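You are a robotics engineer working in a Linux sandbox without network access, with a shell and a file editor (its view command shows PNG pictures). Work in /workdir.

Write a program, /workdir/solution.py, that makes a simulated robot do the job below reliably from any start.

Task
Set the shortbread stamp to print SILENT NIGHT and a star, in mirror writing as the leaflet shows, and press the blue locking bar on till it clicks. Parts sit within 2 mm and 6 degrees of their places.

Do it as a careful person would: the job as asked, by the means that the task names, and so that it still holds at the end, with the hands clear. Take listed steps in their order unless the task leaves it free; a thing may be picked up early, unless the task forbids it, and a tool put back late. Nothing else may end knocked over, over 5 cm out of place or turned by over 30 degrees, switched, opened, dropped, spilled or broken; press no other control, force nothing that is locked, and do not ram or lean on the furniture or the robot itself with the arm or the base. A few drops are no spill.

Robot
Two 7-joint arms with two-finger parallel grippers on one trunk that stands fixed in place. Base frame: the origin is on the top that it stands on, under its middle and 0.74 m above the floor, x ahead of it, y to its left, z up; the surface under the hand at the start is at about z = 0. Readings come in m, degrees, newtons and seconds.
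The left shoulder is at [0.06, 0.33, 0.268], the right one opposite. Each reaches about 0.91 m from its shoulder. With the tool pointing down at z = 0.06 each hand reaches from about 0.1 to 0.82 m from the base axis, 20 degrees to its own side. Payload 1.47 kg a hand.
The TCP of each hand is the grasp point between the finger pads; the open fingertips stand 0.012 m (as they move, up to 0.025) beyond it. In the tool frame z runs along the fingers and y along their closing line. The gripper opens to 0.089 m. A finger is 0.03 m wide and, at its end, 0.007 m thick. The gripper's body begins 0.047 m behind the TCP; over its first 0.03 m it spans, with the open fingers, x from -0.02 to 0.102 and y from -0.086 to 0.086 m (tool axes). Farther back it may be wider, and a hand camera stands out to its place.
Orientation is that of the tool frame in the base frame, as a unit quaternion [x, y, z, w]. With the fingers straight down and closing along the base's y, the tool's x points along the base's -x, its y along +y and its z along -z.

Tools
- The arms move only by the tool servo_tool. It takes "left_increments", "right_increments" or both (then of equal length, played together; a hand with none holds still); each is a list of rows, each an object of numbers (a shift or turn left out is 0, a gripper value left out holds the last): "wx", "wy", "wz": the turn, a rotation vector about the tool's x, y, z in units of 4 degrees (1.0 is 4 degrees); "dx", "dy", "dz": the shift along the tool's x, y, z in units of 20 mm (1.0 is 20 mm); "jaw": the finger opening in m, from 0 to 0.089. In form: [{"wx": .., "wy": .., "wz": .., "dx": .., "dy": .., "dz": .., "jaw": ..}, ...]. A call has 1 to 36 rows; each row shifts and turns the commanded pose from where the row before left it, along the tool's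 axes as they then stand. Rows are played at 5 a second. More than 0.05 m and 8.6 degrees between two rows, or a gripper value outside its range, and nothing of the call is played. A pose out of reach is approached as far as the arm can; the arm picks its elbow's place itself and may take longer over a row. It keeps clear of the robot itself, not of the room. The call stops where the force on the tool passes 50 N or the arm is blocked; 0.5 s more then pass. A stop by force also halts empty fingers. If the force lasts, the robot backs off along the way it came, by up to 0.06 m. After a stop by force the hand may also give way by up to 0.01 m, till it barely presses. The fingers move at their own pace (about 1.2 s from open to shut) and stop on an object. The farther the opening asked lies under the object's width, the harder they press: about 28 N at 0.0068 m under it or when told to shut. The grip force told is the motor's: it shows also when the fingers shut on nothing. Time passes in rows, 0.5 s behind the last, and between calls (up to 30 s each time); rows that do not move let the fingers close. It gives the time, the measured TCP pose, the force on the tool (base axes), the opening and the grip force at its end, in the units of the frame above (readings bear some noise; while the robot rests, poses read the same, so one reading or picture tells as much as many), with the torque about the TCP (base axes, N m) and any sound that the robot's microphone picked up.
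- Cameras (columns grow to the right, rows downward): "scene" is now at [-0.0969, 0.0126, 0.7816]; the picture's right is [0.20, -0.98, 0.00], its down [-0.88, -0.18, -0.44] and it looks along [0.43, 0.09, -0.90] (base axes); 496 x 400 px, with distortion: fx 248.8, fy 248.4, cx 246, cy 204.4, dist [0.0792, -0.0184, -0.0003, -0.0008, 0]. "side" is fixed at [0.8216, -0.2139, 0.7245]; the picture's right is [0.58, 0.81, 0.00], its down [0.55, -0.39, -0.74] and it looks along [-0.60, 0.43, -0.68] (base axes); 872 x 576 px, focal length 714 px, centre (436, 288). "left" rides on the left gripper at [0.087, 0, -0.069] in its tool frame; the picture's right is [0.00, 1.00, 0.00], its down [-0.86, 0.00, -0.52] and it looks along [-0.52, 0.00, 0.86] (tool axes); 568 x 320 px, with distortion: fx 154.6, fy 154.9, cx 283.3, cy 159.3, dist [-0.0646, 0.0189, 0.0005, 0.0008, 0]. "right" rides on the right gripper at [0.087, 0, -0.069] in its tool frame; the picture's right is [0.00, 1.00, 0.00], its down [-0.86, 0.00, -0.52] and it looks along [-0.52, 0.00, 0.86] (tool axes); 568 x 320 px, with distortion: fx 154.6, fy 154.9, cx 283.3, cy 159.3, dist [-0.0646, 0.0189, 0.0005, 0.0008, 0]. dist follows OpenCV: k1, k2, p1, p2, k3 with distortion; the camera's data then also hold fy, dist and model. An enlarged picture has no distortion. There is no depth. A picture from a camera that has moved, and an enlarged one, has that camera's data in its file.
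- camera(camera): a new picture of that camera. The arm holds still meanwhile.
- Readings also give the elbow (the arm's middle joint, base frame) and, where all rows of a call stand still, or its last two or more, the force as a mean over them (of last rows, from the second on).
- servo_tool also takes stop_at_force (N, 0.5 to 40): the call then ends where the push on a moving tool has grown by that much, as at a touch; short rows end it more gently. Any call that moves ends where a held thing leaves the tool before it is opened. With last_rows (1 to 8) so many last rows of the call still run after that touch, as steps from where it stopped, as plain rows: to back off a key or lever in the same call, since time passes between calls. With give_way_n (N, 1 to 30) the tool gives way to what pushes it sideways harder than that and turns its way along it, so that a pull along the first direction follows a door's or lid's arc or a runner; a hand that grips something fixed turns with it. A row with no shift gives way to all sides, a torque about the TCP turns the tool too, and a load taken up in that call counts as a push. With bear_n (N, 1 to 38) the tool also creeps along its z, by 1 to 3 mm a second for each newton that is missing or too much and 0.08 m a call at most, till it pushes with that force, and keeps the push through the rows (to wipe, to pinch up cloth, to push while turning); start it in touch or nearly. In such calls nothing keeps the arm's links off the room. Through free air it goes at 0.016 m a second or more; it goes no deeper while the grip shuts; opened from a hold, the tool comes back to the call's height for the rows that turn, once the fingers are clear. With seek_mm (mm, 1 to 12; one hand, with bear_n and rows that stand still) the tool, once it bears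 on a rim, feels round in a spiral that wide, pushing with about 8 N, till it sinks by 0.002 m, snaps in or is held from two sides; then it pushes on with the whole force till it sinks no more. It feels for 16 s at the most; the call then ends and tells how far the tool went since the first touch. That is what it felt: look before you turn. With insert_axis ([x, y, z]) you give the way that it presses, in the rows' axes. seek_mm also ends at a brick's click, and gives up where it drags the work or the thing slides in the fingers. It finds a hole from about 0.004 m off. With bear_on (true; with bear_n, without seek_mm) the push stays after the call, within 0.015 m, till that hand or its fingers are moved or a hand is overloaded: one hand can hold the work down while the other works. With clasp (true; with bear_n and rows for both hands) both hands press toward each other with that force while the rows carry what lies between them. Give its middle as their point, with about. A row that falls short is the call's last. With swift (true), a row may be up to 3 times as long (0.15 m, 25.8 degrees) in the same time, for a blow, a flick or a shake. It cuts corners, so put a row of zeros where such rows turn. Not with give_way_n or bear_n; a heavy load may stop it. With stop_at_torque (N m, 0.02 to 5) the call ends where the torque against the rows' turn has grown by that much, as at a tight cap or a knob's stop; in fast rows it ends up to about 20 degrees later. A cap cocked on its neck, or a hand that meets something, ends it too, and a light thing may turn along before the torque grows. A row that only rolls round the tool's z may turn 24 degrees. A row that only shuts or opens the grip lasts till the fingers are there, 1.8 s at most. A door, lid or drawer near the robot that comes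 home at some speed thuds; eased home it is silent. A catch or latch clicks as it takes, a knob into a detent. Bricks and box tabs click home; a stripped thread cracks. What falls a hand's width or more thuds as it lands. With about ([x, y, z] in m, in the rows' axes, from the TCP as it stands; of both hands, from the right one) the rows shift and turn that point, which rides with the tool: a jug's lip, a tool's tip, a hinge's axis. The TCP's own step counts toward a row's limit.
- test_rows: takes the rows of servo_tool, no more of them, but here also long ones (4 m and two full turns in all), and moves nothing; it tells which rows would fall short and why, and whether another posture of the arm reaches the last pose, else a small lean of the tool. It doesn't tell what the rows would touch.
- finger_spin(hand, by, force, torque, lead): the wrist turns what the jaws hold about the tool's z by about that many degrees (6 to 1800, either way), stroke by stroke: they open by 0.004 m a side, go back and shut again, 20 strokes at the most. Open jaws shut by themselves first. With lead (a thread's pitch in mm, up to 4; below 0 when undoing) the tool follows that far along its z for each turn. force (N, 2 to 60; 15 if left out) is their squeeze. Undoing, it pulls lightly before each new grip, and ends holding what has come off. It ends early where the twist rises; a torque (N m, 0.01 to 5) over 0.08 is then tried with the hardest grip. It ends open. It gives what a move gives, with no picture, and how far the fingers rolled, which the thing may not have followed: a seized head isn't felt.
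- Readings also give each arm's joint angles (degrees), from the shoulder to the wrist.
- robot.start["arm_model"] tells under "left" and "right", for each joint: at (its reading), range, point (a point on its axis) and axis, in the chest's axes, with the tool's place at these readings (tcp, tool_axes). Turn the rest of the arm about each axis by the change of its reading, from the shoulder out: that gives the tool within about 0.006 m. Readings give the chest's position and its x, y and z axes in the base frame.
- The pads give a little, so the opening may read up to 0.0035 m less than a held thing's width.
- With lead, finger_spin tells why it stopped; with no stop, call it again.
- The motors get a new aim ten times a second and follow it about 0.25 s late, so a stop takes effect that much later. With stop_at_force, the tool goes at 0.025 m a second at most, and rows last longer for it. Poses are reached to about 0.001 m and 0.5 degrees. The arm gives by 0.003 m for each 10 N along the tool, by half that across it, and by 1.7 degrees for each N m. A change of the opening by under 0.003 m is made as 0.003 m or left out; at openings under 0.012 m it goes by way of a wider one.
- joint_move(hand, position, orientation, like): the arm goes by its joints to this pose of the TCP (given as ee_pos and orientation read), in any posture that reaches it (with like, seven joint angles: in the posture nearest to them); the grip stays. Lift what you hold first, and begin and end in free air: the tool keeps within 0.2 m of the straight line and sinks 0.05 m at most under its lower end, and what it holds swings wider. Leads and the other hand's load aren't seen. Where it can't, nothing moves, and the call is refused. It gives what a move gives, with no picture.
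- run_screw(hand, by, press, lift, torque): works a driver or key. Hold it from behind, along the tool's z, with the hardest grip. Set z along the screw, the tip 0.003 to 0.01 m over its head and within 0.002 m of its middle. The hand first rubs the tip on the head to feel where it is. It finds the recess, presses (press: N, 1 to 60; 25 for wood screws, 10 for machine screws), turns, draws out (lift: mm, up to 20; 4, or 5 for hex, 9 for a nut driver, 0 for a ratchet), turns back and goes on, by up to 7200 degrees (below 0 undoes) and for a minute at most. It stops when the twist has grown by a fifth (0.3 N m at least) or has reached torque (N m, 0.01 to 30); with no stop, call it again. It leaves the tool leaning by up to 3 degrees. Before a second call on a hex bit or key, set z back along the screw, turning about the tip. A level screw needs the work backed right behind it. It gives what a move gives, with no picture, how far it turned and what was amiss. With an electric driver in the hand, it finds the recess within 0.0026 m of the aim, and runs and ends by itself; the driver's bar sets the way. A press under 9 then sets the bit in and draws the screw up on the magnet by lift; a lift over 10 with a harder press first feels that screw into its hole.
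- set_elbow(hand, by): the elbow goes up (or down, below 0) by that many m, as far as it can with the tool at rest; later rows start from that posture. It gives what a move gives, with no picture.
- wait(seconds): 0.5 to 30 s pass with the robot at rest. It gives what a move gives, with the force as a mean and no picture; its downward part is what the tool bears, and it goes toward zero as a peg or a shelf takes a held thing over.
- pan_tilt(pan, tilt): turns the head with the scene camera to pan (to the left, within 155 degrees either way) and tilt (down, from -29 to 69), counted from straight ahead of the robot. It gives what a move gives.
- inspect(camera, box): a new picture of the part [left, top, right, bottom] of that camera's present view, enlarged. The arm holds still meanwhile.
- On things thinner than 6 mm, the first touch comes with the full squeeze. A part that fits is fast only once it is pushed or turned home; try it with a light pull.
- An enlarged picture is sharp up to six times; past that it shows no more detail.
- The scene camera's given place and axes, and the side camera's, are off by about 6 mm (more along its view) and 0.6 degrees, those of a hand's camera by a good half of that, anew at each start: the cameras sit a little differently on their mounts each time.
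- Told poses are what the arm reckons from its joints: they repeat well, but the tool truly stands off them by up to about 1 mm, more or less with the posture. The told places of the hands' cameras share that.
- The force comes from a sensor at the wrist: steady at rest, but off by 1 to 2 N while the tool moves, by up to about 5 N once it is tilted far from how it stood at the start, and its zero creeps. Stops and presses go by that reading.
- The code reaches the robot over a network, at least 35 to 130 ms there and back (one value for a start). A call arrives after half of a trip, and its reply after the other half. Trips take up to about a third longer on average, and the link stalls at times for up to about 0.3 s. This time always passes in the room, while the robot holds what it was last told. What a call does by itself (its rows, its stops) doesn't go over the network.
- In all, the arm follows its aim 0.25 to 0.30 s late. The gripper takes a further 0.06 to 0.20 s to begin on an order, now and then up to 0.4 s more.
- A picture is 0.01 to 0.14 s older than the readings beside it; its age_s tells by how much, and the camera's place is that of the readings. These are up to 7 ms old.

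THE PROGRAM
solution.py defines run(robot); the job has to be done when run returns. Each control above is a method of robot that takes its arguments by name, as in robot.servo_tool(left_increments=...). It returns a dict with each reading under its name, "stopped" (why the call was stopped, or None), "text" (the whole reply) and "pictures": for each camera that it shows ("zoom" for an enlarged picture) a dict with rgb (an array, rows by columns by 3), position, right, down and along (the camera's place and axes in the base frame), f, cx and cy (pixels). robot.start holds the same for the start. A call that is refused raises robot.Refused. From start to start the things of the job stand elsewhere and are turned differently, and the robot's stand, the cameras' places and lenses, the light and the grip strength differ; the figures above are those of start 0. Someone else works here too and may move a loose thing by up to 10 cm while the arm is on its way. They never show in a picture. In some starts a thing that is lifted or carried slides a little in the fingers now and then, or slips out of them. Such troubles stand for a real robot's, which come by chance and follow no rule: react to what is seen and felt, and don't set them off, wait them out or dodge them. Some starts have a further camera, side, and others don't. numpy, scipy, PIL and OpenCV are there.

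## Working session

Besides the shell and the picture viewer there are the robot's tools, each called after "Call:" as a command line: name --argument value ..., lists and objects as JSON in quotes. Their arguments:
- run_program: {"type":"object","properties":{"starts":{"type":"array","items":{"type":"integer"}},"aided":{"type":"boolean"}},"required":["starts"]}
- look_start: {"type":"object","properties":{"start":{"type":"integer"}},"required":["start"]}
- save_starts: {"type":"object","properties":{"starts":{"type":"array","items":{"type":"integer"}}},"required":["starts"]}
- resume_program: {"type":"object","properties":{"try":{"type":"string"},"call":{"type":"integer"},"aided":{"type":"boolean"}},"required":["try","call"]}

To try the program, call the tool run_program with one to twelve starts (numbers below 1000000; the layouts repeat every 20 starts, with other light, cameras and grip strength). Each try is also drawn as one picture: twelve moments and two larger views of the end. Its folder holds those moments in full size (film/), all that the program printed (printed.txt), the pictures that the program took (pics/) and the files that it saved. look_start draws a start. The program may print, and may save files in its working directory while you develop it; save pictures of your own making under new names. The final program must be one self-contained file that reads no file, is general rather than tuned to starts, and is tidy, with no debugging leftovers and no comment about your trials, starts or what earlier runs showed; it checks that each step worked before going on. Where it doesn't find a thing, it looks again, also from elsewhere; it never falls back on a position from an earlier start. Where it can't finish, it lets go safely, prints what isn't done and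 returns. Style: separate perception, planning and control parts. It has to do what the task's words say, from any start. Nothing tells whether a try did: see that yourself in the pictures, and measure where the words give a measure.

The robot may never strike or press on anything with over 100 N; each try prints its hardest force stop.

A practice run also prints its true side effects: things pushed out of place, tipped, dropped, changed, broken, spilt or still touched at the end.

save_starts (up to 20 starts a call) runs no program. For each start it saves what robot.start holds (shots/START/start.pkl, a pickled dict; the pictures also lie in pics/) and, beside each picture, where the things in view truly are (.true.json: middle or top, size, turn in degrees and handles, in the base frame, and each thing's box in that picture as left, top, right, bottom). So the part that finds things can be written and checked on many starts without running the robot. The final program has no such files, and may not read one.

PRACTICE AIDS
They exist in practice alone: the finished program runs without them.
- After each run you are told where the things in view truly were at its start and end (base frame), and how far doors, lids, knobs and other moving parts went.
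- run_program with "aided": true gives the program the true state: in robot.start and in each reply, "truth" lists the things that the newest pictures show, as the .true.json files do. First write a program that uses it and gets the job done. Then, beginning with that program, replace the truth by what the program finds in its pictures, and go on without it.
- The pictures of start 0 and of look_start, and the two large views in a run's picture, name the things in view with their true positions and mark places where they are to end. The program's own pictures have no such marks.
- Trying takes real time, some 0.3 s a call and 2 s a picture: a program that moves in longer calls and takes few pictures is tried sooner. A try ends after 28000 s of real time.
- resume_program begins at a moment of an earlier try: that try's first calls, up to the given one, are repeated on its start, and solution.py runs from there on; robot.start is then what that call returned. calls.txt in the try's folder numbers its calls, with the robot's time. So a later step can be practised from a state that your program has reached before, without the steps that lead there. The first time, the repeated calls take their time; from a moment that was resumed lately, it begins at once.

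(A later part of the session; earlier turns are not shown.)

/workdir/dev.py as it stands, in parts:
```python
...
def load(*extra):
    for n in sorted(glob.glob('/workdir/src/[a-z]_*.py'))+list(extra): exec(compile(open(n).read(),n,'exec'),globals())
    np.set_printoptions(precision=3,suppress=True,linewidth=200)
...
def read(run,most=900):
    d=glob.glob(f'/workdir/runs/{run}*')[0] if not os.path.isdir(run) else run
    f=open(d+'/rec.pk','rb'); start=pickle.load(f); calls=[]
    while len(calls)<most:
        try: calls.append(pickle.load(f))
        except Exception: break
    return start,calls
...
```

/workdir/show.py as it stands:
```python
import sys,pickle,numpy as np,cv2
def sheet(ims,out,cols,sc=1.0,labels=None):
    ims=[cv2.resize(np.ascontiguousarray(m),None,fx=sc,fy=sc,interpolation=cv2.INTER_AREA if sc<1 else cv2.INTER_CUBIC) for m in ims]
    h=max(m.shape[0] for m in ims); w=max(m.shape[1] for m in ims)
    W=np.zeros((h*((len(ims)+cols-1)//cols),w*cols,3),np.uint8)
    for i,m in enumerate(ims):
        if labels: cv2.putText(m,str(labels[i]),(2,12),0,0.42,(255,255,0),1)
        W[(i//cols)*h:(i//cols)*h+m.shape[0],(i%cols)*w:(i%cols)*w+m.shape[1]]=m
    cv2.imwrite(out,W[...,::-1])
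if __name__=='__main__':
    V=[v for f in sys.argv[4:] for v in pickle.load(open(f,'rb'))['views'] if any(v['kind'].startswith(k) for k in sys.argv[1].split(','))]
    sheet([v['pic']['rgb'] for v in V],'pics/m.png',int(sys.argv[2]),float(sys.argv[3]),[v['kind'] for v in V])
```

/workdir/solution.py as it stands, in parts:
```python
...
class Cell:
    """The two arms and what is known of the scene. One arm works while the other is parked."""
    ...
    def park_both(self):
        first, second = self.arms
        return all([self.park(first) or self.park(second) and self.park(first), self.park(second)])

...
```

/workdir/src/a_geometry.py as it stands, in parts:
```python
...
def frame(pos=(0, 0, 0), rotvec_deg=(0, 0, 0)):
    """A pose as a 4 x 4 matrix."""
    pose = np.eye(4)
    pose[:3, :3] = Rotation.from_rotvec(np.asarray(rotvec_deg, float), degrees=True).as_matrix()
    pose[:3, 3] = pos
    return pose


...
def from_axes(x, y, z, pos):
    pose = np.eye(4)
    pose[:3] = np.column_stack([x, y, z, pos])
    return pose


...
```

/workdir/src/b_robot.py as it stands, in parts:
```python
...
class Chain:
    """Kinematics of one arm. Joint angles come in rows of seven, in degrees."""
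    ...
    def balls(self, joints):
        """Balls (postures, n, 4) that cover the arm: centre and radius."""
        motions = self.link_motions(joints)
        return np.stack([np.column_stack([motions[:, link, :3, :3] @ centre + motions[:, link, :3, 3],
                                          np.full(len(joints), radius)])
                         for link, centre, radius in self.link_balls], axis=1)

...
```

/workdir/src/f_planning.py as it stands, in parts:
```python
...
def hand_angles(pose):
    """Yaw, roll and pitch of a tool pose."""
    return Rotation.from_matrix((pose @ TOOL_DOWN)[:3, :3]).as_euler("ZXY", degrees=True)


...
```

```bash
cd /workdir; cat src/d_* src/e_* | tail -c +29001; cat rec.py dev.py trace.py sub.py
```

```text
ough = sorted((fit_outline(views, BLANK_TILE, pose, 3 * MM, loose) for pose in guesses), key=lambda f: -f.merit)
    fit, letter = best_fit(refined(None, f.pose) for f in rough[:3]), None
    fit = max((refined(None, pose) for pose in (fit.pose, *laid_flat(fit.pose))), key=lambda fit: fit.support)
    facing = max(views, key=lambda view: unit(view.eye - fit.pose[:3, 3]) @ fit.pose[:3, 2])
    if unit(facing.eye - fit.pose[:3, 3]) @ fit.pose[:3, 2] > 0.6:
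        reading, = read_letters([facing], fit.pose, 2.5 * MM, 1)
        if reading.match > 0.65:
            fit, letter = refined(reading.letter, shifted(reading.pose, (fit.pose - reading.pose)[:3, 3])), reading.letter
    if fit.support < 0.58:
        return None
    pose = levelled(fit.pose, fit.pose[2, 3]) if tilt_of(fit.pose) < 6 else fit.pose
    return Tile(rested(pose, scene, eye), letter)


def track_tile(view, tile):
    """The pose in a close view of a tile that is about where it was, or None."""
    if not (tile.upright and tile.letter):
        fit = fit_outline([view], TILE_SHAPES[tile.letter], tile.pose, 2 * MM)
        return fit.pose if fit.support > 0.45 else None
    found = upright_tile([view], tile.pose[:3, 3], 0.65)
    if found is None or found.letter != tile.letter:
        return None
    turned_round = tile.letter in HALF_TURN_ALIKE and angle_between(found.pose, tile.pose) > 90
    return found.pose @ turned(Z, 180 * turned_round)


def track_held(view, shape, tool, held):
    """The pose in the tool's axes of a part between the fingers, which may have slid down."""
    down = unit(-tool[2, :3] * (1, 0, 1))
    fits = []
    for slide, pitch in itertools.product(np.arange(0, 11, 1.5) * MM, (0, -7, 7)):
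        start = tool @ shifted(frame(held[:3, 3]) @ turned(Y, pitch) @ shifted(held, -held[:3, 3]), slide * down)
        give = (0.6 * MM, 0.6 * MM, (0.7 if slide else 0.3) * MM, 0.2, 2, 0.3)
        fit = fit_outline([view], shape, start, 1.5 * MM, give, tool[:3, :3])
        fit.support -= 0.03 * (slide > 0) + 0.03 * (pitch != 0)
        fits.append(fit)
        if len(fits) == 1 and fit.support > 0.72:
            break
    fit = max(fits, key=lambda fit: fit.support)
    return inverse(tool) @ fit.pose if fit.support > 0.4 else None


def is_seated(views, plate, slot):
    """Whether slanting views show the right tile, the right way up, down in its pocket."""
    seat = plate @ slot.seat
    reading, = read_letters(views, seat, 3 * MM, 1)
    period = 45 if slot.letter == "*" else 180 if slot.letter in HALF_TURN_ALIKE else 360
    turn = wrap((heading_of(reading.pose) - heading_of(seat)) * 360 / period) * period / 360
    if reading.letter != slot.letter or reading.match < 0.55 or abs(turn) > 10:
        return False
    shape = TILE_SHAPES[slot.letter]
    above_plate = Shape(shape.outline[shape.outline.points[:, 2] > BODY[0, 2] + MM], shape.solid)
    fit = best_fit(fit_outline(views, above_plate, shifted(seat, part * (reading.pose - seat)[:3, 3]), MM)
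                   for part in (0, 0.5, 1))
    return fit.support > 0.45 and distance(fit.pose, seat) < 1.8 * MM and angle_between(fit.pose, seat) < 5
import pickle, time, traceback
np.set_printoptions(precision=3, suppress=True, linewidth=200)
class Recorder:
    def __init__(s, robot):
        s._r = robot; s.start = robot.start; s.Refused = robot.Refused
        s._f = open('rec.pk', 'wb'); pickle.dump(dict(robot.start), s._f)
    def __getattr__(s, name):
        def call(**a):
            s._n = s.__dict__.get('_n', 0) + 1
            if s._n > 900: raise RuntimeError('too many calls')
            try: r = getattr(s._r, name)(**a)
            except s.Refused as e:
                pickle.dump((name, a, str(e)), s._f); raise
            pickle.dump((name, a, dict(r)), s._f); s._f.flush(); return r
        return call
_plain_run = run
def run(robot):
    t = time.time(); rec = Recorder(robot)
    try: _plain_run(rec)
    except Exception: print(traceback.format_exc()[-600:])
    print('wall %.0f cpu %.0f' % (time.time() - t, time.process_time()))
import pickle,glob,time,sys,os
from show import sheet
def load(*extra):
    for n in sorted(glob.glob('/workdir/src/[a-z]_*.py'))+list(extra): exec(compile(open(n).read(),n,'exec'),globals())
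    np.set_printoptions(precision=3,suppress=True,linewidth=200)
def draw(view,shape,pose,sc=1,im=None,col=(255,0,0)):
    if im is None: im=cv2.resize(np.clip(view.rgb,0,255).astype('u1'),None,fx=sc,fy=sc,interpolation=cv2.INTER_CUBIC)
    _,_,px,_=visible_edges(view,shape,pose)
    for p in (px+0.5)*sc-0.5: cv2.circle(im,(int(p[0]*16),int(p[1]*16)),12,col,-1,cv2.LINE_AA,4)
    return im
def read(run,most=900):
    d=glob.glob(f'/workdir/runs/{run}*')[0] if not os.path.isdir(run) else run
    f=open(d+'/rec.pk','rb'); start=pickle.load(f); calls=[]
    while len(calls)<most:
        try: calls.append(pickle.load(f))
        except Exception: break
    return start,calls
class Diverged(BaseException): pass
class Replay:
    class Refused(Exception): pass
    def __init__(s,run,strict=False): s.start,s.calls=read(run); s.k=0; s.strict=strict
    def __getattr__(s,name):
        def call(**a):
            if s.k>=len(s.calls): raise Diverged('end')
            n,b,r=s.calls[s.k]
            if n!=name or (set(a)!=set(b)): raise Diverged(f'{s.k}: {name} vs {n}')
            s.k+=1
            if isinstance(r,str): raise s.Refused(r)
            return r
        return call
def zooms(calls): return [(k,a['camera'],r['pictures']['zoom']) for k,(n,a,r) in enumerate(calls) if n=='inspect']
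def rel(A,B): D=inverse(A)@B; return np.r_[D[:3,3]*1e3,rotvec(D)]
"""trace.py RUN [from to]: replays a run with its own solution.py and logs the steps; keeps perception calls in LOG."""
import sys,glob,functools,pickle,time
import numpy as np
import dev
def replay(run,verbose=True,span=(0,1e9),quiet=()):
    d=glob.glob(f'/workdir/runs/{run}')[0]
    ns={'__name__':'sol'}; import types; m=types.ModuleType('sol'); sys.modules['sol']=m; ns=m.__dict__
    exec(compile(open(d+'/solution.py').read(),'sol.py','exec'),ns)
    r=dev.Replay(d); LOG=[]; lines=[]
    def now():
        for k in range(r.k-1,-1,-1):
            x=r.calls[k][2]
            if isinstance(x,dict) and 'time_s' in x: return x['time_s']
        return 0
    def say(*a):
        if verbose and span[0]<=r.k<=span[1] and a[0] not in quiet: print(f'{r.k:3d} {now():4.0f}s',*a)
    def P(T): return '(%.0f %.0f %.1f | h%.0f t%.0f)'%(*T[:3,3]*1e3,ns['heading_of'](T),ns['tilt_of'](T))
    def H(T): return '(%.0f %.0f %.0f | y%.0f r%.0f p%.0f)'%(*T[:3,3]*1e3,*ns['hand_angles'](T))
    def rel(A,B): D=np.linalg.inv(A)@B; return np.round(np.r_[D[:3,3]*1e3,ns['rotvec'](D)],1)
    import copy
    def hook(name,show,owner=None):
        o=ns[owner] if owner else None; f=getattr(o,name) if o else ns[name]
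        static=o is not None and isinstance(o.__dict__[name],staticmethod)
        def g(*a,**k):
            a0=[copy.copy(x) if type(x).__name__ in('Tile','Scene') else x for x in a]
            for x in a0:
                if type(x).__name__=='Scene': x.tiles=list(x.tiles); x.filled=set(x.filled)
            a0=[set(x) if isinstance(x,set) else x for x in a0]
            try: out=f(*a,**k)
            except ns['Trouble'] as e: raise
            LOG.append((name,r.k,a0,out))
            s=show(a0,out)
            if s is not None: say(name,s)
            return out
        if o: setattr(o,name,staticmethod(g) if static else g)
        else: ns[name]=g
    F=lambda f:'None' if f is None else 's%.2f n%d'%(f.support,f.samples)
    hook('track_tile',lambda a,o:f'{a[1].letter} {P(a[1].pose)} {"None" if o is None else rel(a[1].pose,o)[[0,1,5]]}')
    hook('track_held',lambda a,o:'None' if o is None else f'{rel(a[3],o)}')
    hook('track_plate',lambda a,o:f'{F(o)} {rel(a[1],o.pose)[[0,1,5]] if o else ""}' if o is None or o.support<0.85 or np.abs(rel(a[1],o.pose)[:2]).max()>1.5 else None)
    hook('track_bar',lambda a,o:f'{F(o)} {P(a[1])} {rel(a[1],o.pose) if o else ""}')
    hook('is_seated',lambda a,o:None if o else f'{a[2].letter} NO')
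    hook('study_tile',lambda a,o:f'{np.round(a[1]*1e3)} -> '+('None' if o is None else f'{o.letter} {P(o.pose)}'))
    hook('upright_tile',lambda a,o:None)
    hook('find_tiles',lambda a,o:f'{"".join(sorted(t.letter for t in o[0]))} doubtful {[tuple(int(v) for v in s[:2]*1e3) for s in o[1]]} clutter {len(o[2].poses)}')
    hook('find_bar',lambda a,o:'None' if o is None else P(o))
    hook('fit_mount',lambda a,o:f'n{len(a[0])} rms {o[2]*1e3:.2f}')
    hook('turning_move',lambda a,o:f'{a[1].letter} {P(a[1].pose)} '+('None' if o is None else f'pick {H(a[1].pose@o[0].tool)} w{o[0].width*1e3:.0f} down {H(o[1])} tile {P(o[1]@np.linalg.inv(o[0].tool))}'))
    hook('direct_move',lambda a,o:None if o else f'{P(a[2])} None')
    hook('feel_toward',lambda a,o:f'{a[0].name[0]} short {o*1e3:.1f} {(a[0].link.readings["stopped"] or "")[:22]}' if o>0.0028 else None,'Arm')
    hook('feel_in',lambda a,o:f'{a[0].name[0]} {o} {np.round((a[0].pose[:3,3]-a[1][:3,3])*1e3,1)} gap {a[0].gap*1e3:.1f}','Handler')
    hook('_go',lambda a,o:None if o else f'{a[1].name} FAILED from {H(a[1].aim)} j7 {a[1].joints[6]:.0f}'+(f' to {H(a[2][0])}' if isinstance(a[2],list) else ''),'Cell')
    hook('reaches',lambda a,o:None if o else f'{a[0].name[0]} NO to {H(a[1])} '+a[0].link.readings['text'][:int(__import__("os").environ.get("TXT",0))],'Arm')
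    hook('swing_to',lambda a,o:(None if np.abs(a[0].joints-a[2]).max()<15 else f'{a[0].name[0]} other posture {np.round(a[0].joints-a[2])}') if o else f'{a[0].name[0]} REFUSED from {H(a[0].aim)} to {H(a[1])}','Arm')
    ns['print']=lambda *a:say('>>>',*a)
    job=None
    try: ns.get('_plain_run',ns['run'])(r)
    except dev.Diverged as e: print('diverged',e)
    return ns,LOG,job,r
if __name__=='__main__':
    import os
    replay(sys.argv[1],True,tuple(map(int,sys.argv[2:4])) or (0,1e9),os.environ.get('Q','').split(','))
def sub(p,*pairs):
    import glob
    p=glob.glob('/workdir/src/'+p+'*')[0]; s=open(p).read()
    for a,b in zip(pairs[::2],pairs[1::2]):
        assert s.count(a)==1,(p,a,s.count(a)); s=s.replace(a,b)
    open(p,'w').write(s)

def between(p,a,b,new):
    import glob
    p=glob.glob('/workdir/src/'+p+'*')[0]; s=open(p).read()
    assert s.count(a)==1,(a,s.count(a))
    i=s.index(a); j=s.index(b,i+1) if b else len(s)
    open(p,'w').write(s[:i]+new+s[j:])
```

```bash
cd /workdir; cat > t.py <<'EOF'
import dev; dev.load(); from dev import *
s,c=read('014_start18')
def H(T): return '(%.0f %.0f %.0f | y%.0f r%.0f p%.0f)'%(*T[:3,3]*1e3,*hand_angles(T))
def pose(r,h): return frame(r[h+'_ee_pos'],Rotation.from_quat(r[h+'_orientation']).as_rotvec(degrees=True))
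last=s
for k,(n,a,r) in enumerate(c):
    if isinstance(r,str): print(k,n,'REFUSED',r[:200]); continue
    if n=='joint_move' and r.get('stopped'):
        h=a['hand']; o='left' if h=='right' else 'right'
        print(k,r['time_s'],h,r['stopped'])
        print('  from',H(pose(last,h)),np.array(last[h+'_joint angles']))
        print('  want',H(frame(a['position'],Rotation.from_quat(a['orientation']).as_rotvec(degrees=True))),np.round(a['like']))
        print('  got ',H(pose(r,h)),np.array(r[h+'_joint angles']),r[h+'_ft_force'],r[h+'_elbow'])
        print('  other',H(pose(r,o)),np.array(r[o+'_joint angles']))
        print(r['text'][:900])
    if 'left_ee_pos' in r: last=r
EOF
python3 t.py; cat runs/014_start18/printed.txt; ls runs/014_start18
```

```text
331 479.3 left stopped (left hand): the arm was blocked; the commanded pose is now the measured one
  from (300 -61 428 | y-90 r0 p18) [ 62.5  16.7   1.3  61.   -9.4 118.2 150.4]
  want (280 530 250 | y-90 r-0 p0) [-42. -36.   0. 145.   0.  71.  48.]
  got  (416 101 402 | y-94 r-6 p12) [ 44.1   1.6  -7.3  85.   -6.8 105.1 120.9] [-2.1, 2.0, -2.1] [0.1082, 0.2929, 0.559]
  other (280 -529 250 | y90 r0 p-0) [-41.6 -35.6  -0.5 144.8  -0.4  70.8  48. ]
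time_s: 479.3
left_ee_pos: [0.4157, 0.1008, 0.4018]
left_orientation: [0.731, 0.672, 0.039, -0.111]
left_ft_force: [-2.1, 2.0, -2.1]
left_moment: [-0.17, -0.13, -0.01]
left_finger_gap: 0.0288
left_gripper_force: 0.0
left_joint angles: [44.1, 1.6, -7.3, 85.0, -6.8, 105.1, 120.9]
left_elbow: [0.1082, 0.2929, 0.559]
right_ee_pos: [0.2798, -0.5291, 0.2502]
right_orientation: [0.708, -0.706, -0.001, 0.0]
right_ft_force: [0.1, 0.6, -0.2]
right_moment: [-0.07, 0.0, 0.0]
right_finger_gap: 0.0288
right_gripper_force: 0.1
right_joint angles: [-41.6, -35.6, -0.5, 144.8, -0.4, 70.8, 48.0]
right_elbow: [-0.036, -0.2459, 0.5371]
the left wrist leant on something, up to 89 N
chest position: [0.0001, 0.0002, 0.268]
chest axes: [[1.0, 0.0002, 0.0002], [-0.0002, 1.0, -0.0003], [-0.0002, 0.0003, 1.0]]
head pan, tilt: [-7.8, 63.9]
hardest press of base, trunk or arm so far: 55 N
stops so far: 1
stopped (lef
435 600.4 left stopped (left hand): the force on the tool passed its limit at 50 N (the readings are from after the stop); the commanded pose is now the measured one
  from (300 -61 427 | y-90 r0 p18) [ 64.8  16.5  -1.8  61.3  -8.8 118.  149.8]
  want (280 530 250 | y-90 r-0 p0) [-42. -36.   0. 145.   0.  71.  48.]
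  got  (416 98 402 | y-94 r-6 p12) [ 47.    2.1  -9.9  84.4  -6.7 105.2 121.6] [0.5, 0.3, -0.7] [0.109, 0.2912, 0.5591]
  other (280 -530 250 | y90 r0 p0) [-41.7 -35.6  -0.4 144.8  -0.3  70.8  47.9]
time_s: 600.4
left_ee_pos: [0.416, 0.0975, 0.4021]
left_orientation: [0.729, 0.674, 0.041, -0.111]
left_ft_force: [0.5, 0.3, -0.7]
left_moment: [-0.03, 0.08, 0.0]
left_finger_gap: 0.0288
left_gripper_force: 0.1
left_joint angles: [47.0, 2.1, -9.9, 84.4, -6.7, 105.2, 121.6]
left_elbow: [0.109, 0.2912, 0.5591]
right_ee_pos: [0.2799, -0.5299, 0.2505]
right_orientation: [0.708, -0.706, 0.0, 0.0]
right_ft_force: [-0.3, 0.1, -0.5]
right_moment: [-0.03, -0.04, 0.0]
right_finger_gap: 0.0288
right_gripper_force: 0.0
right_joint angles: [-41.7, -35.6, -0.4, 144.8, -0.3, 70.8, 47.9]
right_elbow: [-0.0359, -0.245, 0.537]
the left wrist leant on something, up to 59 N
chest position: [0.0001, 0.0001, 0.268]
chest axes: [[1.0, 0.0002, 0.0001], [-0.0002, 1.0, -0.0001], [-0.0001, 0.0001, 1.0]]
head pan, tilt: [-7.8, 63.9]
hardest press of base, trunk or arm so far: 55 N
stops so far: 2, the hardest at 50
500 673.2 left stopped (left hand): the force on the tool passed its limit at 50 N (the readings are from after the stop); the commanded pose is now the measured one
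  from (300 -61 428 | y-90 r-0 p18) [ 61.1  16.7   3.   60.9  -9.5 118.4 150.7]
  want (280 530 250 | y-90 r-0 p0) [-42. -36.   0. 145.   0.  71.  48.]
  got  (415 92 404 | y-93 r-6 p12) [ 43.    2.7  -5.3  83.4  -6.6 105.8 122.8] [0.8, 0.8, -1.0] [0.1121, 0.2889, 0.5581]
  other (280 -529 250 | y90 r-0 p0) [-41.7 -35.7  -0.4 145.   -0.2  70.6  48.1]
time_s: 673.2
left_ee_pos: [0.4148, 0.0924, 0.404]
left_orientation: [0.725, 0.679, 0.04, -0.112]
left_ft_force: [0.8, 0.8, -1.0]
left_moment: [-0.06, 0.12, 0.02]
left_finger_gap: 0.0288
left_gripper_force: 0.1
left_joint angles: [43.0, 2.7, -5.3, 83.4, -6.6, 105.8, 122.8]
left_elbow: [0.1121, 0.2889, 0.5581]
right_ee_pos: [0.28, -0.5293, 0.25]
right_orientation: [-0.707, 0.707, -0.001, 0.0]
right_ft_force: [-0.3, 0.2, -0.2]
right_moment: [-0.02, -0.06, 0.01]
right_finger_gap: 0.0288
right_gripper_force: 0.1
right_joint angles: [-41.7, -35.7, -0.4, 145.0, -0.2, 70.6, 48.1]
right_elbow: [-0.036, -0.2449, 0.5361]
the left wrist leant on something, up to 51 N
chest position: [0.0001, 0.0001, 0.268]
chest axes: [[1.0, 0.0001, 0.0001], [-0.0001, 1.0, 0.0], [-0.0001, 0.0, 1.0]]
head pan, tilt: [-7.8, 63.9]
hardest press of base, trunk or arm so far: 55 N
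stops so far: 3, the hardest at 50 N
st
Trouble: the part would not go into its place.
Trouble: a tile is not where it was.
Trouble: the left arm did not get through: stopped (left hand): the arm was blocked; the commanded pose is now the measured one.
Trouble: the right arm did not get through: stopped in row 3 (right hand): the held thing left the tool; the commanded pose is now the measured one.
Trouble: the fingers did not get hold of the part.
Trouble: the left arm did not get through: stopped (left hand): the force on the tool passed its limit at 50 N (the readings are from after the stop); the commanded pose is now the measured one.
Trouble: the fingers did not get hold of the part.
Trouble: no way was found to set the bar.
Trouble: the left arm did not get through: stopped (left hand): the force on the tool passed its limit at 50 N (the readings are from after the stop); the commanded pose is now the measured one.
The stamp is set and its bar has clicked home.
wall 1220 cpu 96
calls.txt
film
film.png
pics
printed.txt
rec.pk
solution.py
```

```bash
cd /workdir; ls runs/014_start18/film shots/18 shots/18/pics; python3 - <<'EOF'
import json,glob
for f in glob.glob('/workdir/shots/18/pics/*.true.json')[:4]:
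    d=json.load(open(f)); print(f); print(json.dumps(d)[:1500])
EOF
```

```text
runs/014_start18/film:
00_0s.png
01_29s.png
02_77s.png
03_101s.png
04_131s.png
05_187s.png
06_232s.png
07_322s.png
08_406s.png
09_510s.png
10_701s.png
11_739s.png

shots/18:
pics
start.pkl

shots/18/pics:
000_left.json
000_left.png
000_left.true.json
000_right.json
000_right.png
000_right.true.json
000_scene.json
000_scene.png
000_scene.true.json
000_side.json
000_side.png
000_side.true.json
/workdir/shots/18/pics/000_side.true.json
{"time_s": 0.0, "things": [{"name": "stamp plate", "centre": [0.224, -0.057, 0.024], "size": [0.19, 0.124, 0.027], "yaw": 151.0, "tilt": 0, "foot_top_z": [0.01, 0.037], "box": [371, 311, 537, 448]}, {"name": "letter s tile", "centre": [0.388, -0.312, 0.021], "size": [0.022, 0.024, 0.022], "yaw": 175.0, "tilt": 0, "foot_top_z": [0.01, 0.032], "box": [197, 457, 227, 485]}, {"name": "letter i tile", "centre": [0.393, 0.18, 0.021], "size": [0.022, 0.024, 0.022], "yaw": -126.0, "tilt": 0, "foot_top_z": [0.01, 0.032], "box": [667, 479, 697, 514]}, {"name": "letter l tile", "centre": [0.316, 0.223, 0.021], "size": [0.022, 0.024, 0.022], "yaw": -8.0, "tilt": 0, "foot_top_z": [0.01, 0.032], "box": [695, 427, 720, 454]}, {"name": "letter e tile", "centre": [0.31, 0.137, 0.021], "size": [0.022, 0.024, 0.022], "yaw": -78.0, "tilt": 0, "foot_top_z": [0.01, 0.032], "box": [615, 419, 641, 447]}, {"name": "letter n tile", "centre": [0.262, -0.252, 0.021], "size": [0.022, 0.024, 0.022], "yaw": -129.0, "tilt": 0, "foot_top_z": [0.01, 0.032], "box": [279, 375, 307, 403]}, {"name": "letter t tile", "centre": [0.422, 0.12, 0.021], "size": [0.022, 0.024, 0.022], "yaw": -62.0, "tilt": 0, "foot_top_z": [0.01, 0.032], "box": [611, 500, 643, 535]}, {"name": "letter n tile", "centre": [0.331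, -0.34, 0.021], "size": [0.022, 0.024, 0.022], "yaw": 9.0, "tilt": 0, "foot_top_z": [0.01, 0.032], "box": [190, 416, 215, 442]}, {"name": "letter i tile", "centre": [0.326, 0.181, 0.021], "size": [0.022, 0.024, 0.0
/workdir/shots/18/pics/000_scene.true.json
{"time_s": 0.0, "things": [{"name": "stamp plate", "centre": [0.224, -0.057, 0.024], "size": [0.19, 0.124, 0.027], "yaw": 151.0, "tilt": 0, "foot_top_z": [0.01, 0.037], "box": [218, 195, 271, 255]}, {"name": "letter s tile", "centre": [0.388, -0.312, 0.021], "size": [0.022, 0.024, 0.022], "yaw": 175.0, "tilt": 0, "foot_top_z": [0.01, 0.032], "box": [301, 172, 309, 179]}, {"name": "letter i tile", "centre": [0.393, 0.18, 0.021], "size": [0.022, 0.024, 0.022], "yaw": -126.0, "tilt": 0, "foot_top_z": [0.01, 0.032], "box": [172, 185, 181, 194]}, {"name": "letter l tile", "centre": [0.316, 0.223, 0.021], "size": [0.022, 0.024, 0.022], "yaw": -8.0, "tilt": 0, "foot_top_z": [0.01, 0.032], "box": [160, 206, 168, 213]}, {"name": "letter e tile", "centre": [0.31, 0.137, 0.021], "size": [0.022, 0.024, 0.022], "yaw": -78.0, "tilt": 0, "foot_top_z": [0.01, 0.032], "box": [185, 204, 192, 213]}, {"name": "letter n tile", "centre": [0.262, -0.252, 0.021], "size": [0.022, 0.024, 0.022], "yaw": -129.0, "tilt": 0, "foot_top_z": [0.01, 0.032], "box": [293, 202, 301, 212]}, {"name": "letter t tile", "centre": [0.422, 0.12, 0.021], "size": [0.022, 0.024, 0.022], "yaw": -62.0, "tilt": 0, "foot_top_z": [0.01, 0.032], "box": [188, 177, 196, 186]}, {"name": "letter n tile", "centre": [0.331, -0.34, 0.021], "size": [0.022, 0.024, 0.022], "yaw": 9.0, "tilt": 0, "foot_top_z": [0.01, 0.032], "box": [312, 184, 321, 192]}, {"name": "letter i tile", "centre": [0.326, 0.181, 0.021], "size": [0.022, 0.024, 0.0
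/workdir/shots/18/pics/000_right.true.json
{"time_s": 0.0, "things": [{"name": "stamp plate", "centre": [0.224, -0.057, 0.024], "size": [0.19, 0.124, 0.027], "yaw": 151.0, "tilt": 0, "foot_top_z": [0.01, 0.037], "box": [376, -123, 597, 74]}, {"name": "letter s tile", "centre": [0.388, -0.312, 0.021], "size": [0.022, 0.024, 0.022], "yaw": 175.0, "tilt": 0, "foot_top_z": [0.01, 0.032], "box": [288, 93, 300, 105]}, {"name": "letter i tile", "centre": [0.393, 0.18, 0.021], "size": [0.022, 0.024, 0.022], "yaw": -126.0, "tilt": 0, "foot_top_z": [0.01, 0.032], "box": [493, 95, 520, 111]}, {"name": "letter l tile", "centre": [0.316, 0.223, 0.021], "size": [0.022, 0.024, 0.022], "yaw": -8.0, "tilt": 0, "foot_top_z": [0.01, 0.032], "box": [556, 44, 608, 68]}, {"name": "letter e tile", "centre": [0.31, 0.137, 0.021], "size": [0.022, 0.024, 0.022], "yaw": -78.0, "tilt": 0, "foot_top_z": [0.01, 0.032], "box": [503, 48, 542, 69]}, {"name": "letter n tile", "centre": [0.262, -0.252, 0.021], "size": [0.022, 0.024, 0.022], "yaw": -129.0, "tilt": 0, "foot_top_z": [0.01, 0.032], "box": [319, 19, 337, 40]}, {"name": "letter t tile", "centre": [0.422, 0.12, 0.021], "size": [0.022, 0.024, 0.022], "yaw": -62.0, "tilt": 0, "foot_top_z": [0.01, 0.032], "box": [460, 110, 480, 123]}, {"name": "letter n tile", "centre": [0.331, -0.34, 0.021], "size": [0.022, 0.024, 0.022], "yaw": 9.0, "tilt": 0, "foot_top_z": [0.01, 0.032], "box": [275, 64, 288, 77]}, {"name": "letter i tile", "centre": [0.326, 0.181, 0.021], "size": [0.022, 0.024, 0.022], "yaw"
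/workdir/shots/18/pics/000_left.true.json
{"time_s": 0.0, "things": [{"name": "stamp plate", "centre": [0.224, -0.057, 0.024], "size": [0.19, 0.124, 0.027], "yaw": 151.0, "tilt": 0, "foot_top_z": [0.01, 0.037], "box": [95, -84, 227, 49]}, {"name": "letter s tile", "centre": [0.388, -0.312, 0.021], "size": [0.022, 0.024, 0.022], "yaw": 175.0, "tilt": 0, "foot_top_z": [0.01, 0.032], "box": [50, 76, 86, 91]}, {"name": "letter i tile", "centre": [0.393, 0.18, 0.021], "size": [0.022, 0.024, 0.022], "yaw": -126.0, "tilt": 0, "foot_top_z": [0.01, 0.032], "box": [322, 73, 339, 93]}, {"name": "letter l tile", "centre": [0.316, 0.223, 0.021], "size": [0.022, 0.024, 0.022], "yaw": -8.0, "tilt": 0, "foot_top_z": [0.01, 0.032], "box": [352, 22, 375, 42]}, {"name": "letter e tile", "centre": [0.31, 0.137, 0.021], "size": [0.022, 0.024, 0.022], "yaw": -78.0, "tilt": 0, "foot_top_z": [0.01, 0.032], "box": [303, 16, 319, 38]}, {"name": "letter n tile", "centre": [0.262, -0.252, 0.021], "size": [0.022, 0.024, 0.022], "yaw": -129.0, "tilt": 0, "foot_top_z": [0.01, 0.032], "box": [-23, -67, 50, -4]}, {"name": "letter t tile", "centre": [0.422, 0.12, 0.021], "size": [0.022, 0.024, 0.022], "yaw": -62.0, "tilt": 0, "foot_top_z": [0.01, 0.032], "box": [289, 90, 305, 107]}, {"name": "letter n tile", "centre": [0.331, -0.34, 0.021], "size": [0.022, 0.024, 0.022], "yaw": 9.0, "tilt": 0, "foot_top_z": [0.01, 0.032], "box": [-26, 23, 38, 52]}, {"name": "letter i tile", "centre": [0.326, 0.181, 0.021], "size": [0.022, 0.024, 0.022], "yaw": -69.0,
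```

View /workdir/runs/014_start18/film.png

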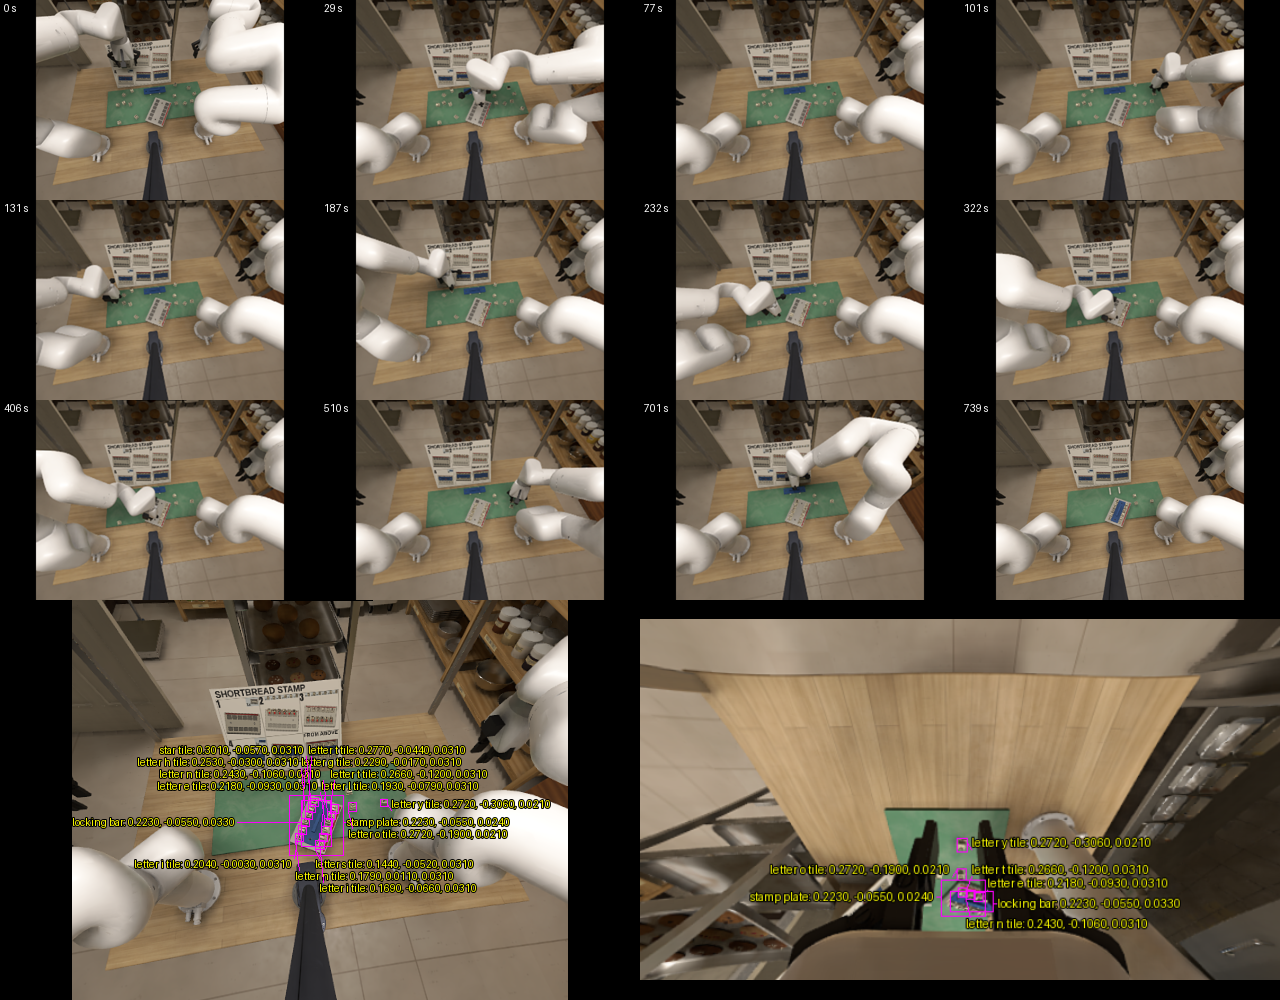

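```bash
cd /workdir; cat > t.py <<'EOF'
import dev; dev.load(); from dev import *
s,c=read('014_start18')
chest=from_axes(*np.array(s["chest axes"],float),s["chest position"])
ch=Chain(s['arm_model']['left'],chest)
for k in (331,435,500):
    r=c[k][2]; print(np.round(ch.balls(np.array([r['left_joint angles']]))[0]*1e3)[7:])
    print(r['text'][900:])
print(s['pictures']['side']['position'], s['pictures']['scene']['position'])
EOF
python3 t.py
```

```text
[[108. 293. 559.  65.]
 [154. 258. 602.  65.]
 [200. 224. 644.  65.]
 [200. 224. 644.  48.]
 [244. 190. 647.  48.]
 [289. 157. 651.  48.]
 [333. 124. 654.  48.]
 [378.  91. 657.  48.]
 [357.  63. 653.  52.]
 [398. 119. 662.  52.]
 [438.  51. 630.  45.]
 [434.  60. 589.  45.]
 [430.  69. 548.  45.]]
t hand): the arm was blocked; the commanded pose is now the measured one
[[109. 291. 559.  65.]
 [155. 256. 601.  65.]
 [200. 221. 644.  65.]
 [200. 221. 644.  48.]
 [245. 187. 647.  48.]
 [289. 154. 651.  48.]
 [333. 120. 654.  48.]
 [378.  87. 657.  48.]
 [357.  59. 653.  52.]
 [398. 115. 662.  52.]
 [437.  46. 631.  45.]
 [434.  56. 589.  45.]
 [430.  65. 548.  45.]]
 N
stopped (left hand): the force on the tool passed its limit at 50 N (the readings are from after the stop); the commanded pose is now the measured one
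[[112. 289. 558.  65.]
 [157. 253. 601.  65.]
 [202. 218. 644.  65.]
 [202. 218. 644.  48.]
 [246. 184. 648.  48.]
 [290. 150. 651.  48.]
 [334. 116. 655.  48.]
 [377.  82. 659.  48.]
 [356.  55. 655.  52.]
 [399. 110. 663.  52.]
 [437.  42. 632.  45.]
 [433.  51. 590.  45.]
 [429.  60. 549.  45.]]
opped (left hand): the force on the tool passed its limit at 50 N (the readings are from after the stop); the commanded pose is now the measured one
[ 0.897 -0.038  0.655] [-0.096 -0.009  0.782]
```

View /workdir/shots/18/pics/000_side.png

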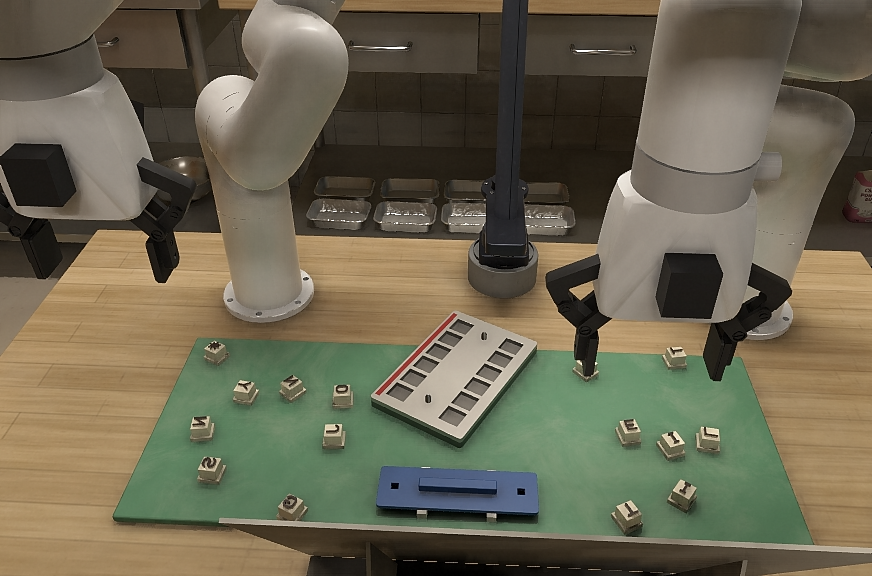

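View /workdir/runs/014_start18/film/11_739s.png

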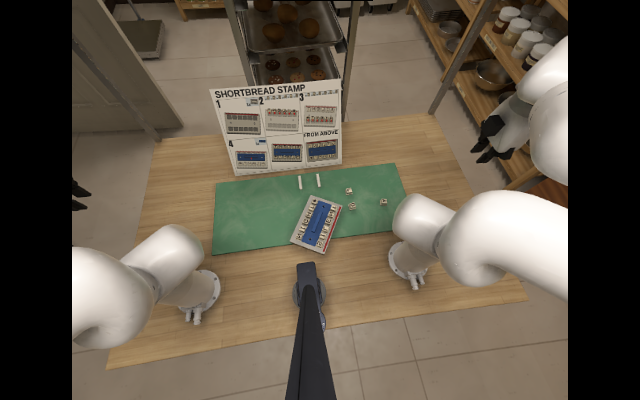

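```bash
cd /workdir; cat show.py; python3 - <<'EOF'
import cv2,numpy as np
ims=[]
for k in range(20):
    im=cv2.imread(f'/workdir/shots/{k}/pics/000_scene.png'); im=cv2.resize(im,(400,322),interpolation=cv2.INTER_AREA)
    cv2.putText(im,str(k),(5,25),0,0.9,(0,255,255),2); ims.append(im)
cv2.imwrite('/workdir/pics/m.png',np.vstack([np.hstack(ims[i:i+5]) for i in range(0,20,5)]))
EOF
```

```text
import sys,pickle,numpy as np,cv2
def sheet(ims,out,cols,sc=1.0,labels=None):
    ims=[cv2.resize(np.ascontiguousarray(m),None,fx=sc,fy=sc,interpolation=cv2.INTER_AREA if sc<1 else cv2.INTER_CUBIC) for m in ims]
    h=max(m.shape[0] for m in ims); w=max(m.shape[1] for m in ims)
    W=np.zeros((h*((len(ims)+cols-1)//cols),w*cols,3),np.uint8)
    for i,m in enumerate(ims):
        if labels: cv2.putText(m,str(labels[i]),(2,12),0,0.42,(255,255,0),1)
        W[(i//cols)*h:(i//cols)*h+m.shape[0],(i%cols)*w:(i%cols)*w+m.shape[1]]=m
    cv2.imwrite(out,W[...,::-1])
if __name__=='__main__':
    V=[v for f in sys.argv[4:] for v in pickle.load(open(f,'rb'))['views'] if any(v['kind'].startswith(k) for k in sys.argv[1].split(','))]
    sheet([v['pic']['rgb'] for v in V],'pics/m.png',int(sys.argv[2]),float(sys.argv[3]),[v['kind'] for v in V])
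```

View /workdir/pics/m.png

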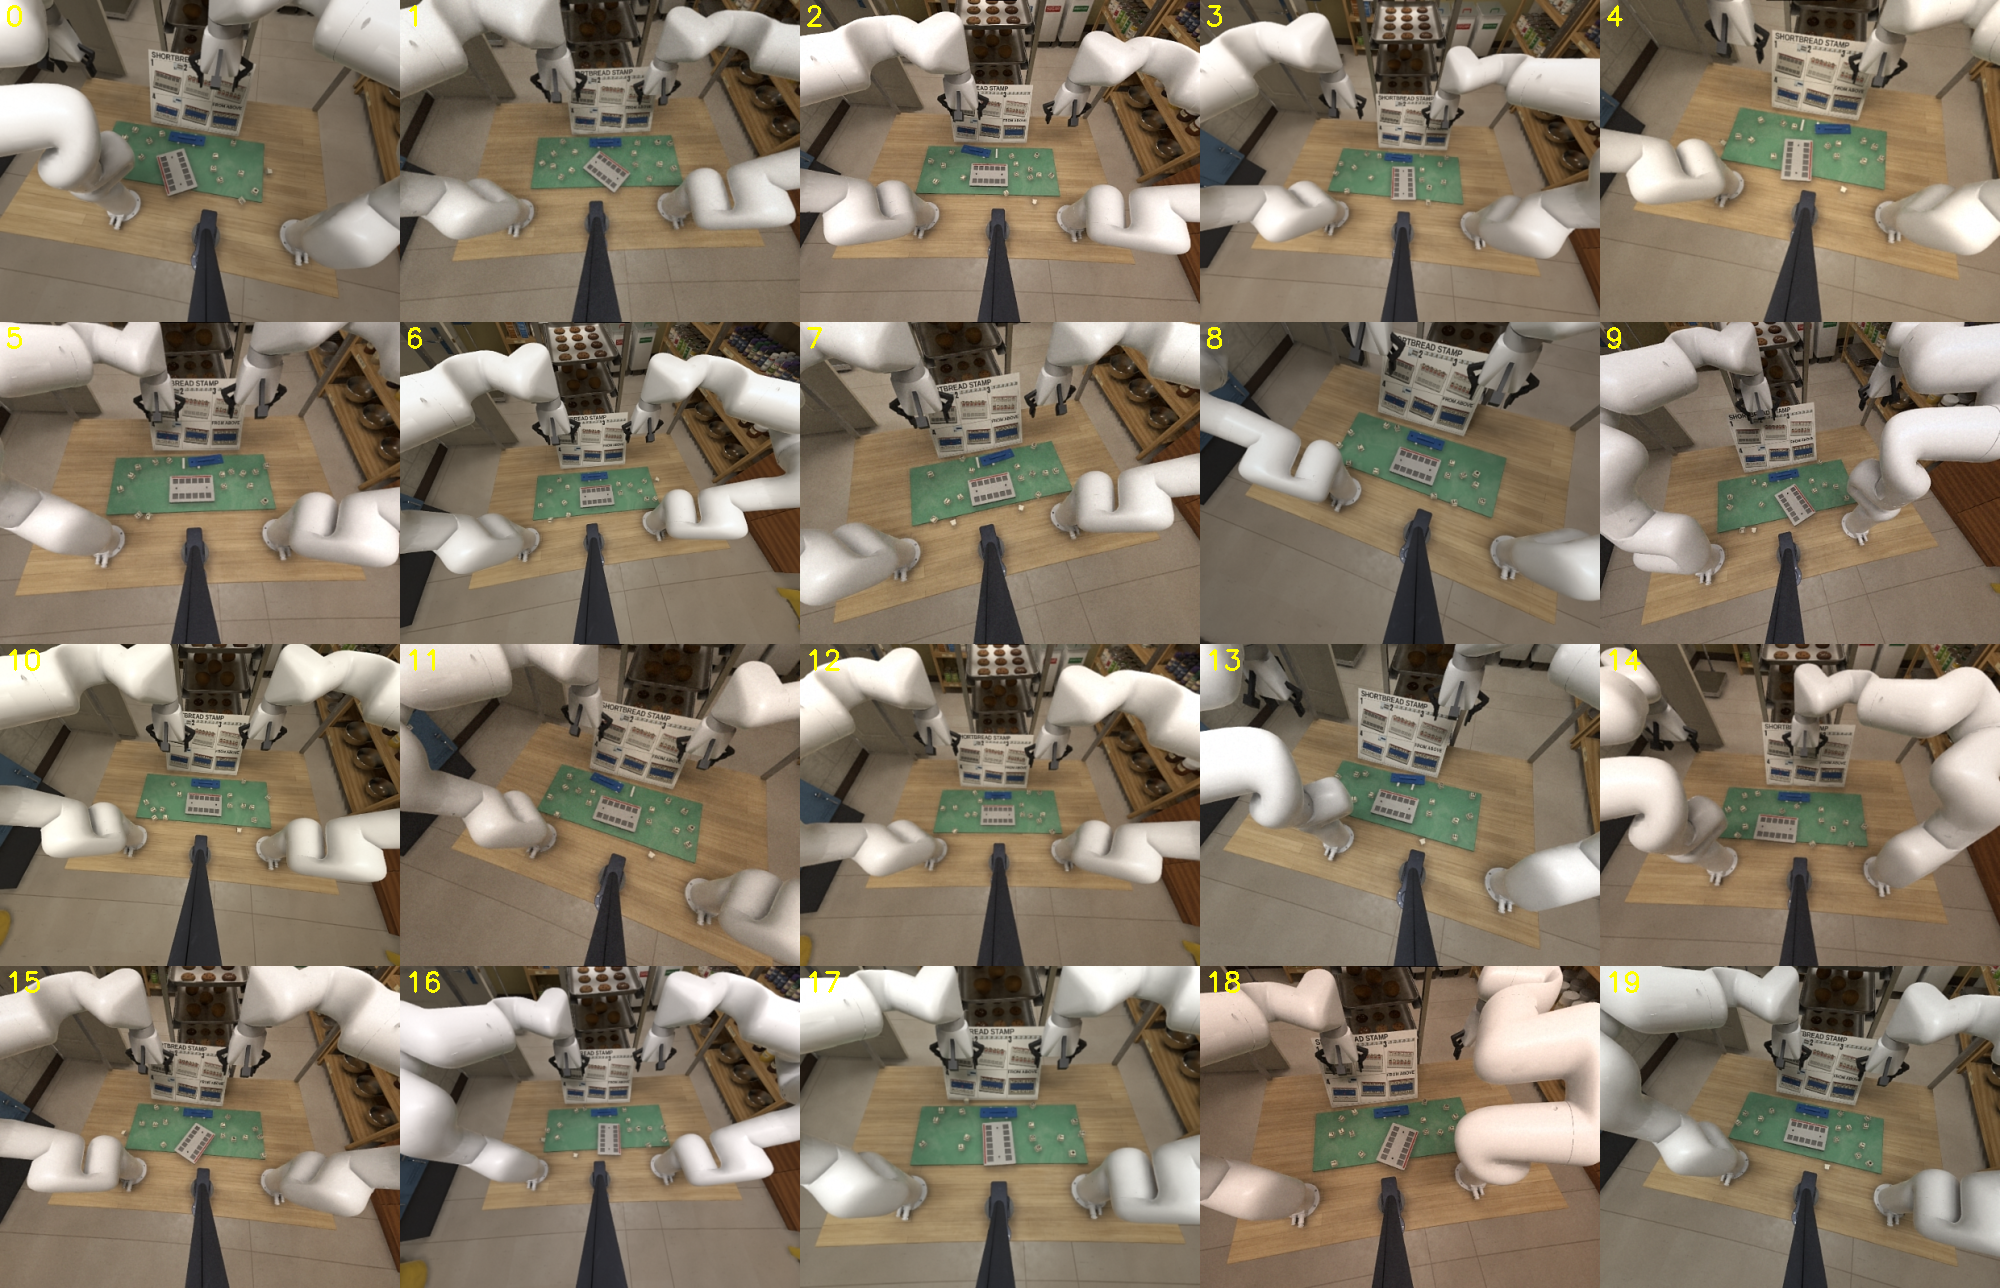

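```bash
cd /workdir; cp solution.py /tmp/keep_solution.py; cat > exp6.py <<'EOF'
def _plain_run(robot):
    cell = Cell(robot)
    cell.park_both()
    for pan, tilt in ((0, 25), (0, -5), (35, 15), (-35, 15)):
        robot.pan_tilt(pan=pan, tilt=tilt)
        robot.inspect(camera='scene', box=[0, 0, 496, 400])
EOF
python3 build.py rec.py exp6.py; cat build.py
```

```text
2121 lines
import sys,glob
mods=sorted(glob.glob('/workdir/src/[a-z]_*.py'))
src=''.join(open(m).read() for m in mods)
for extra in sys.argv[1:]: src+='\n\n'+open(extra).read()
open('/workdir/solution.py','w').write(src)
compile(src,'solution.py','exec'); print(len(src.splitlines()),'lines')
```

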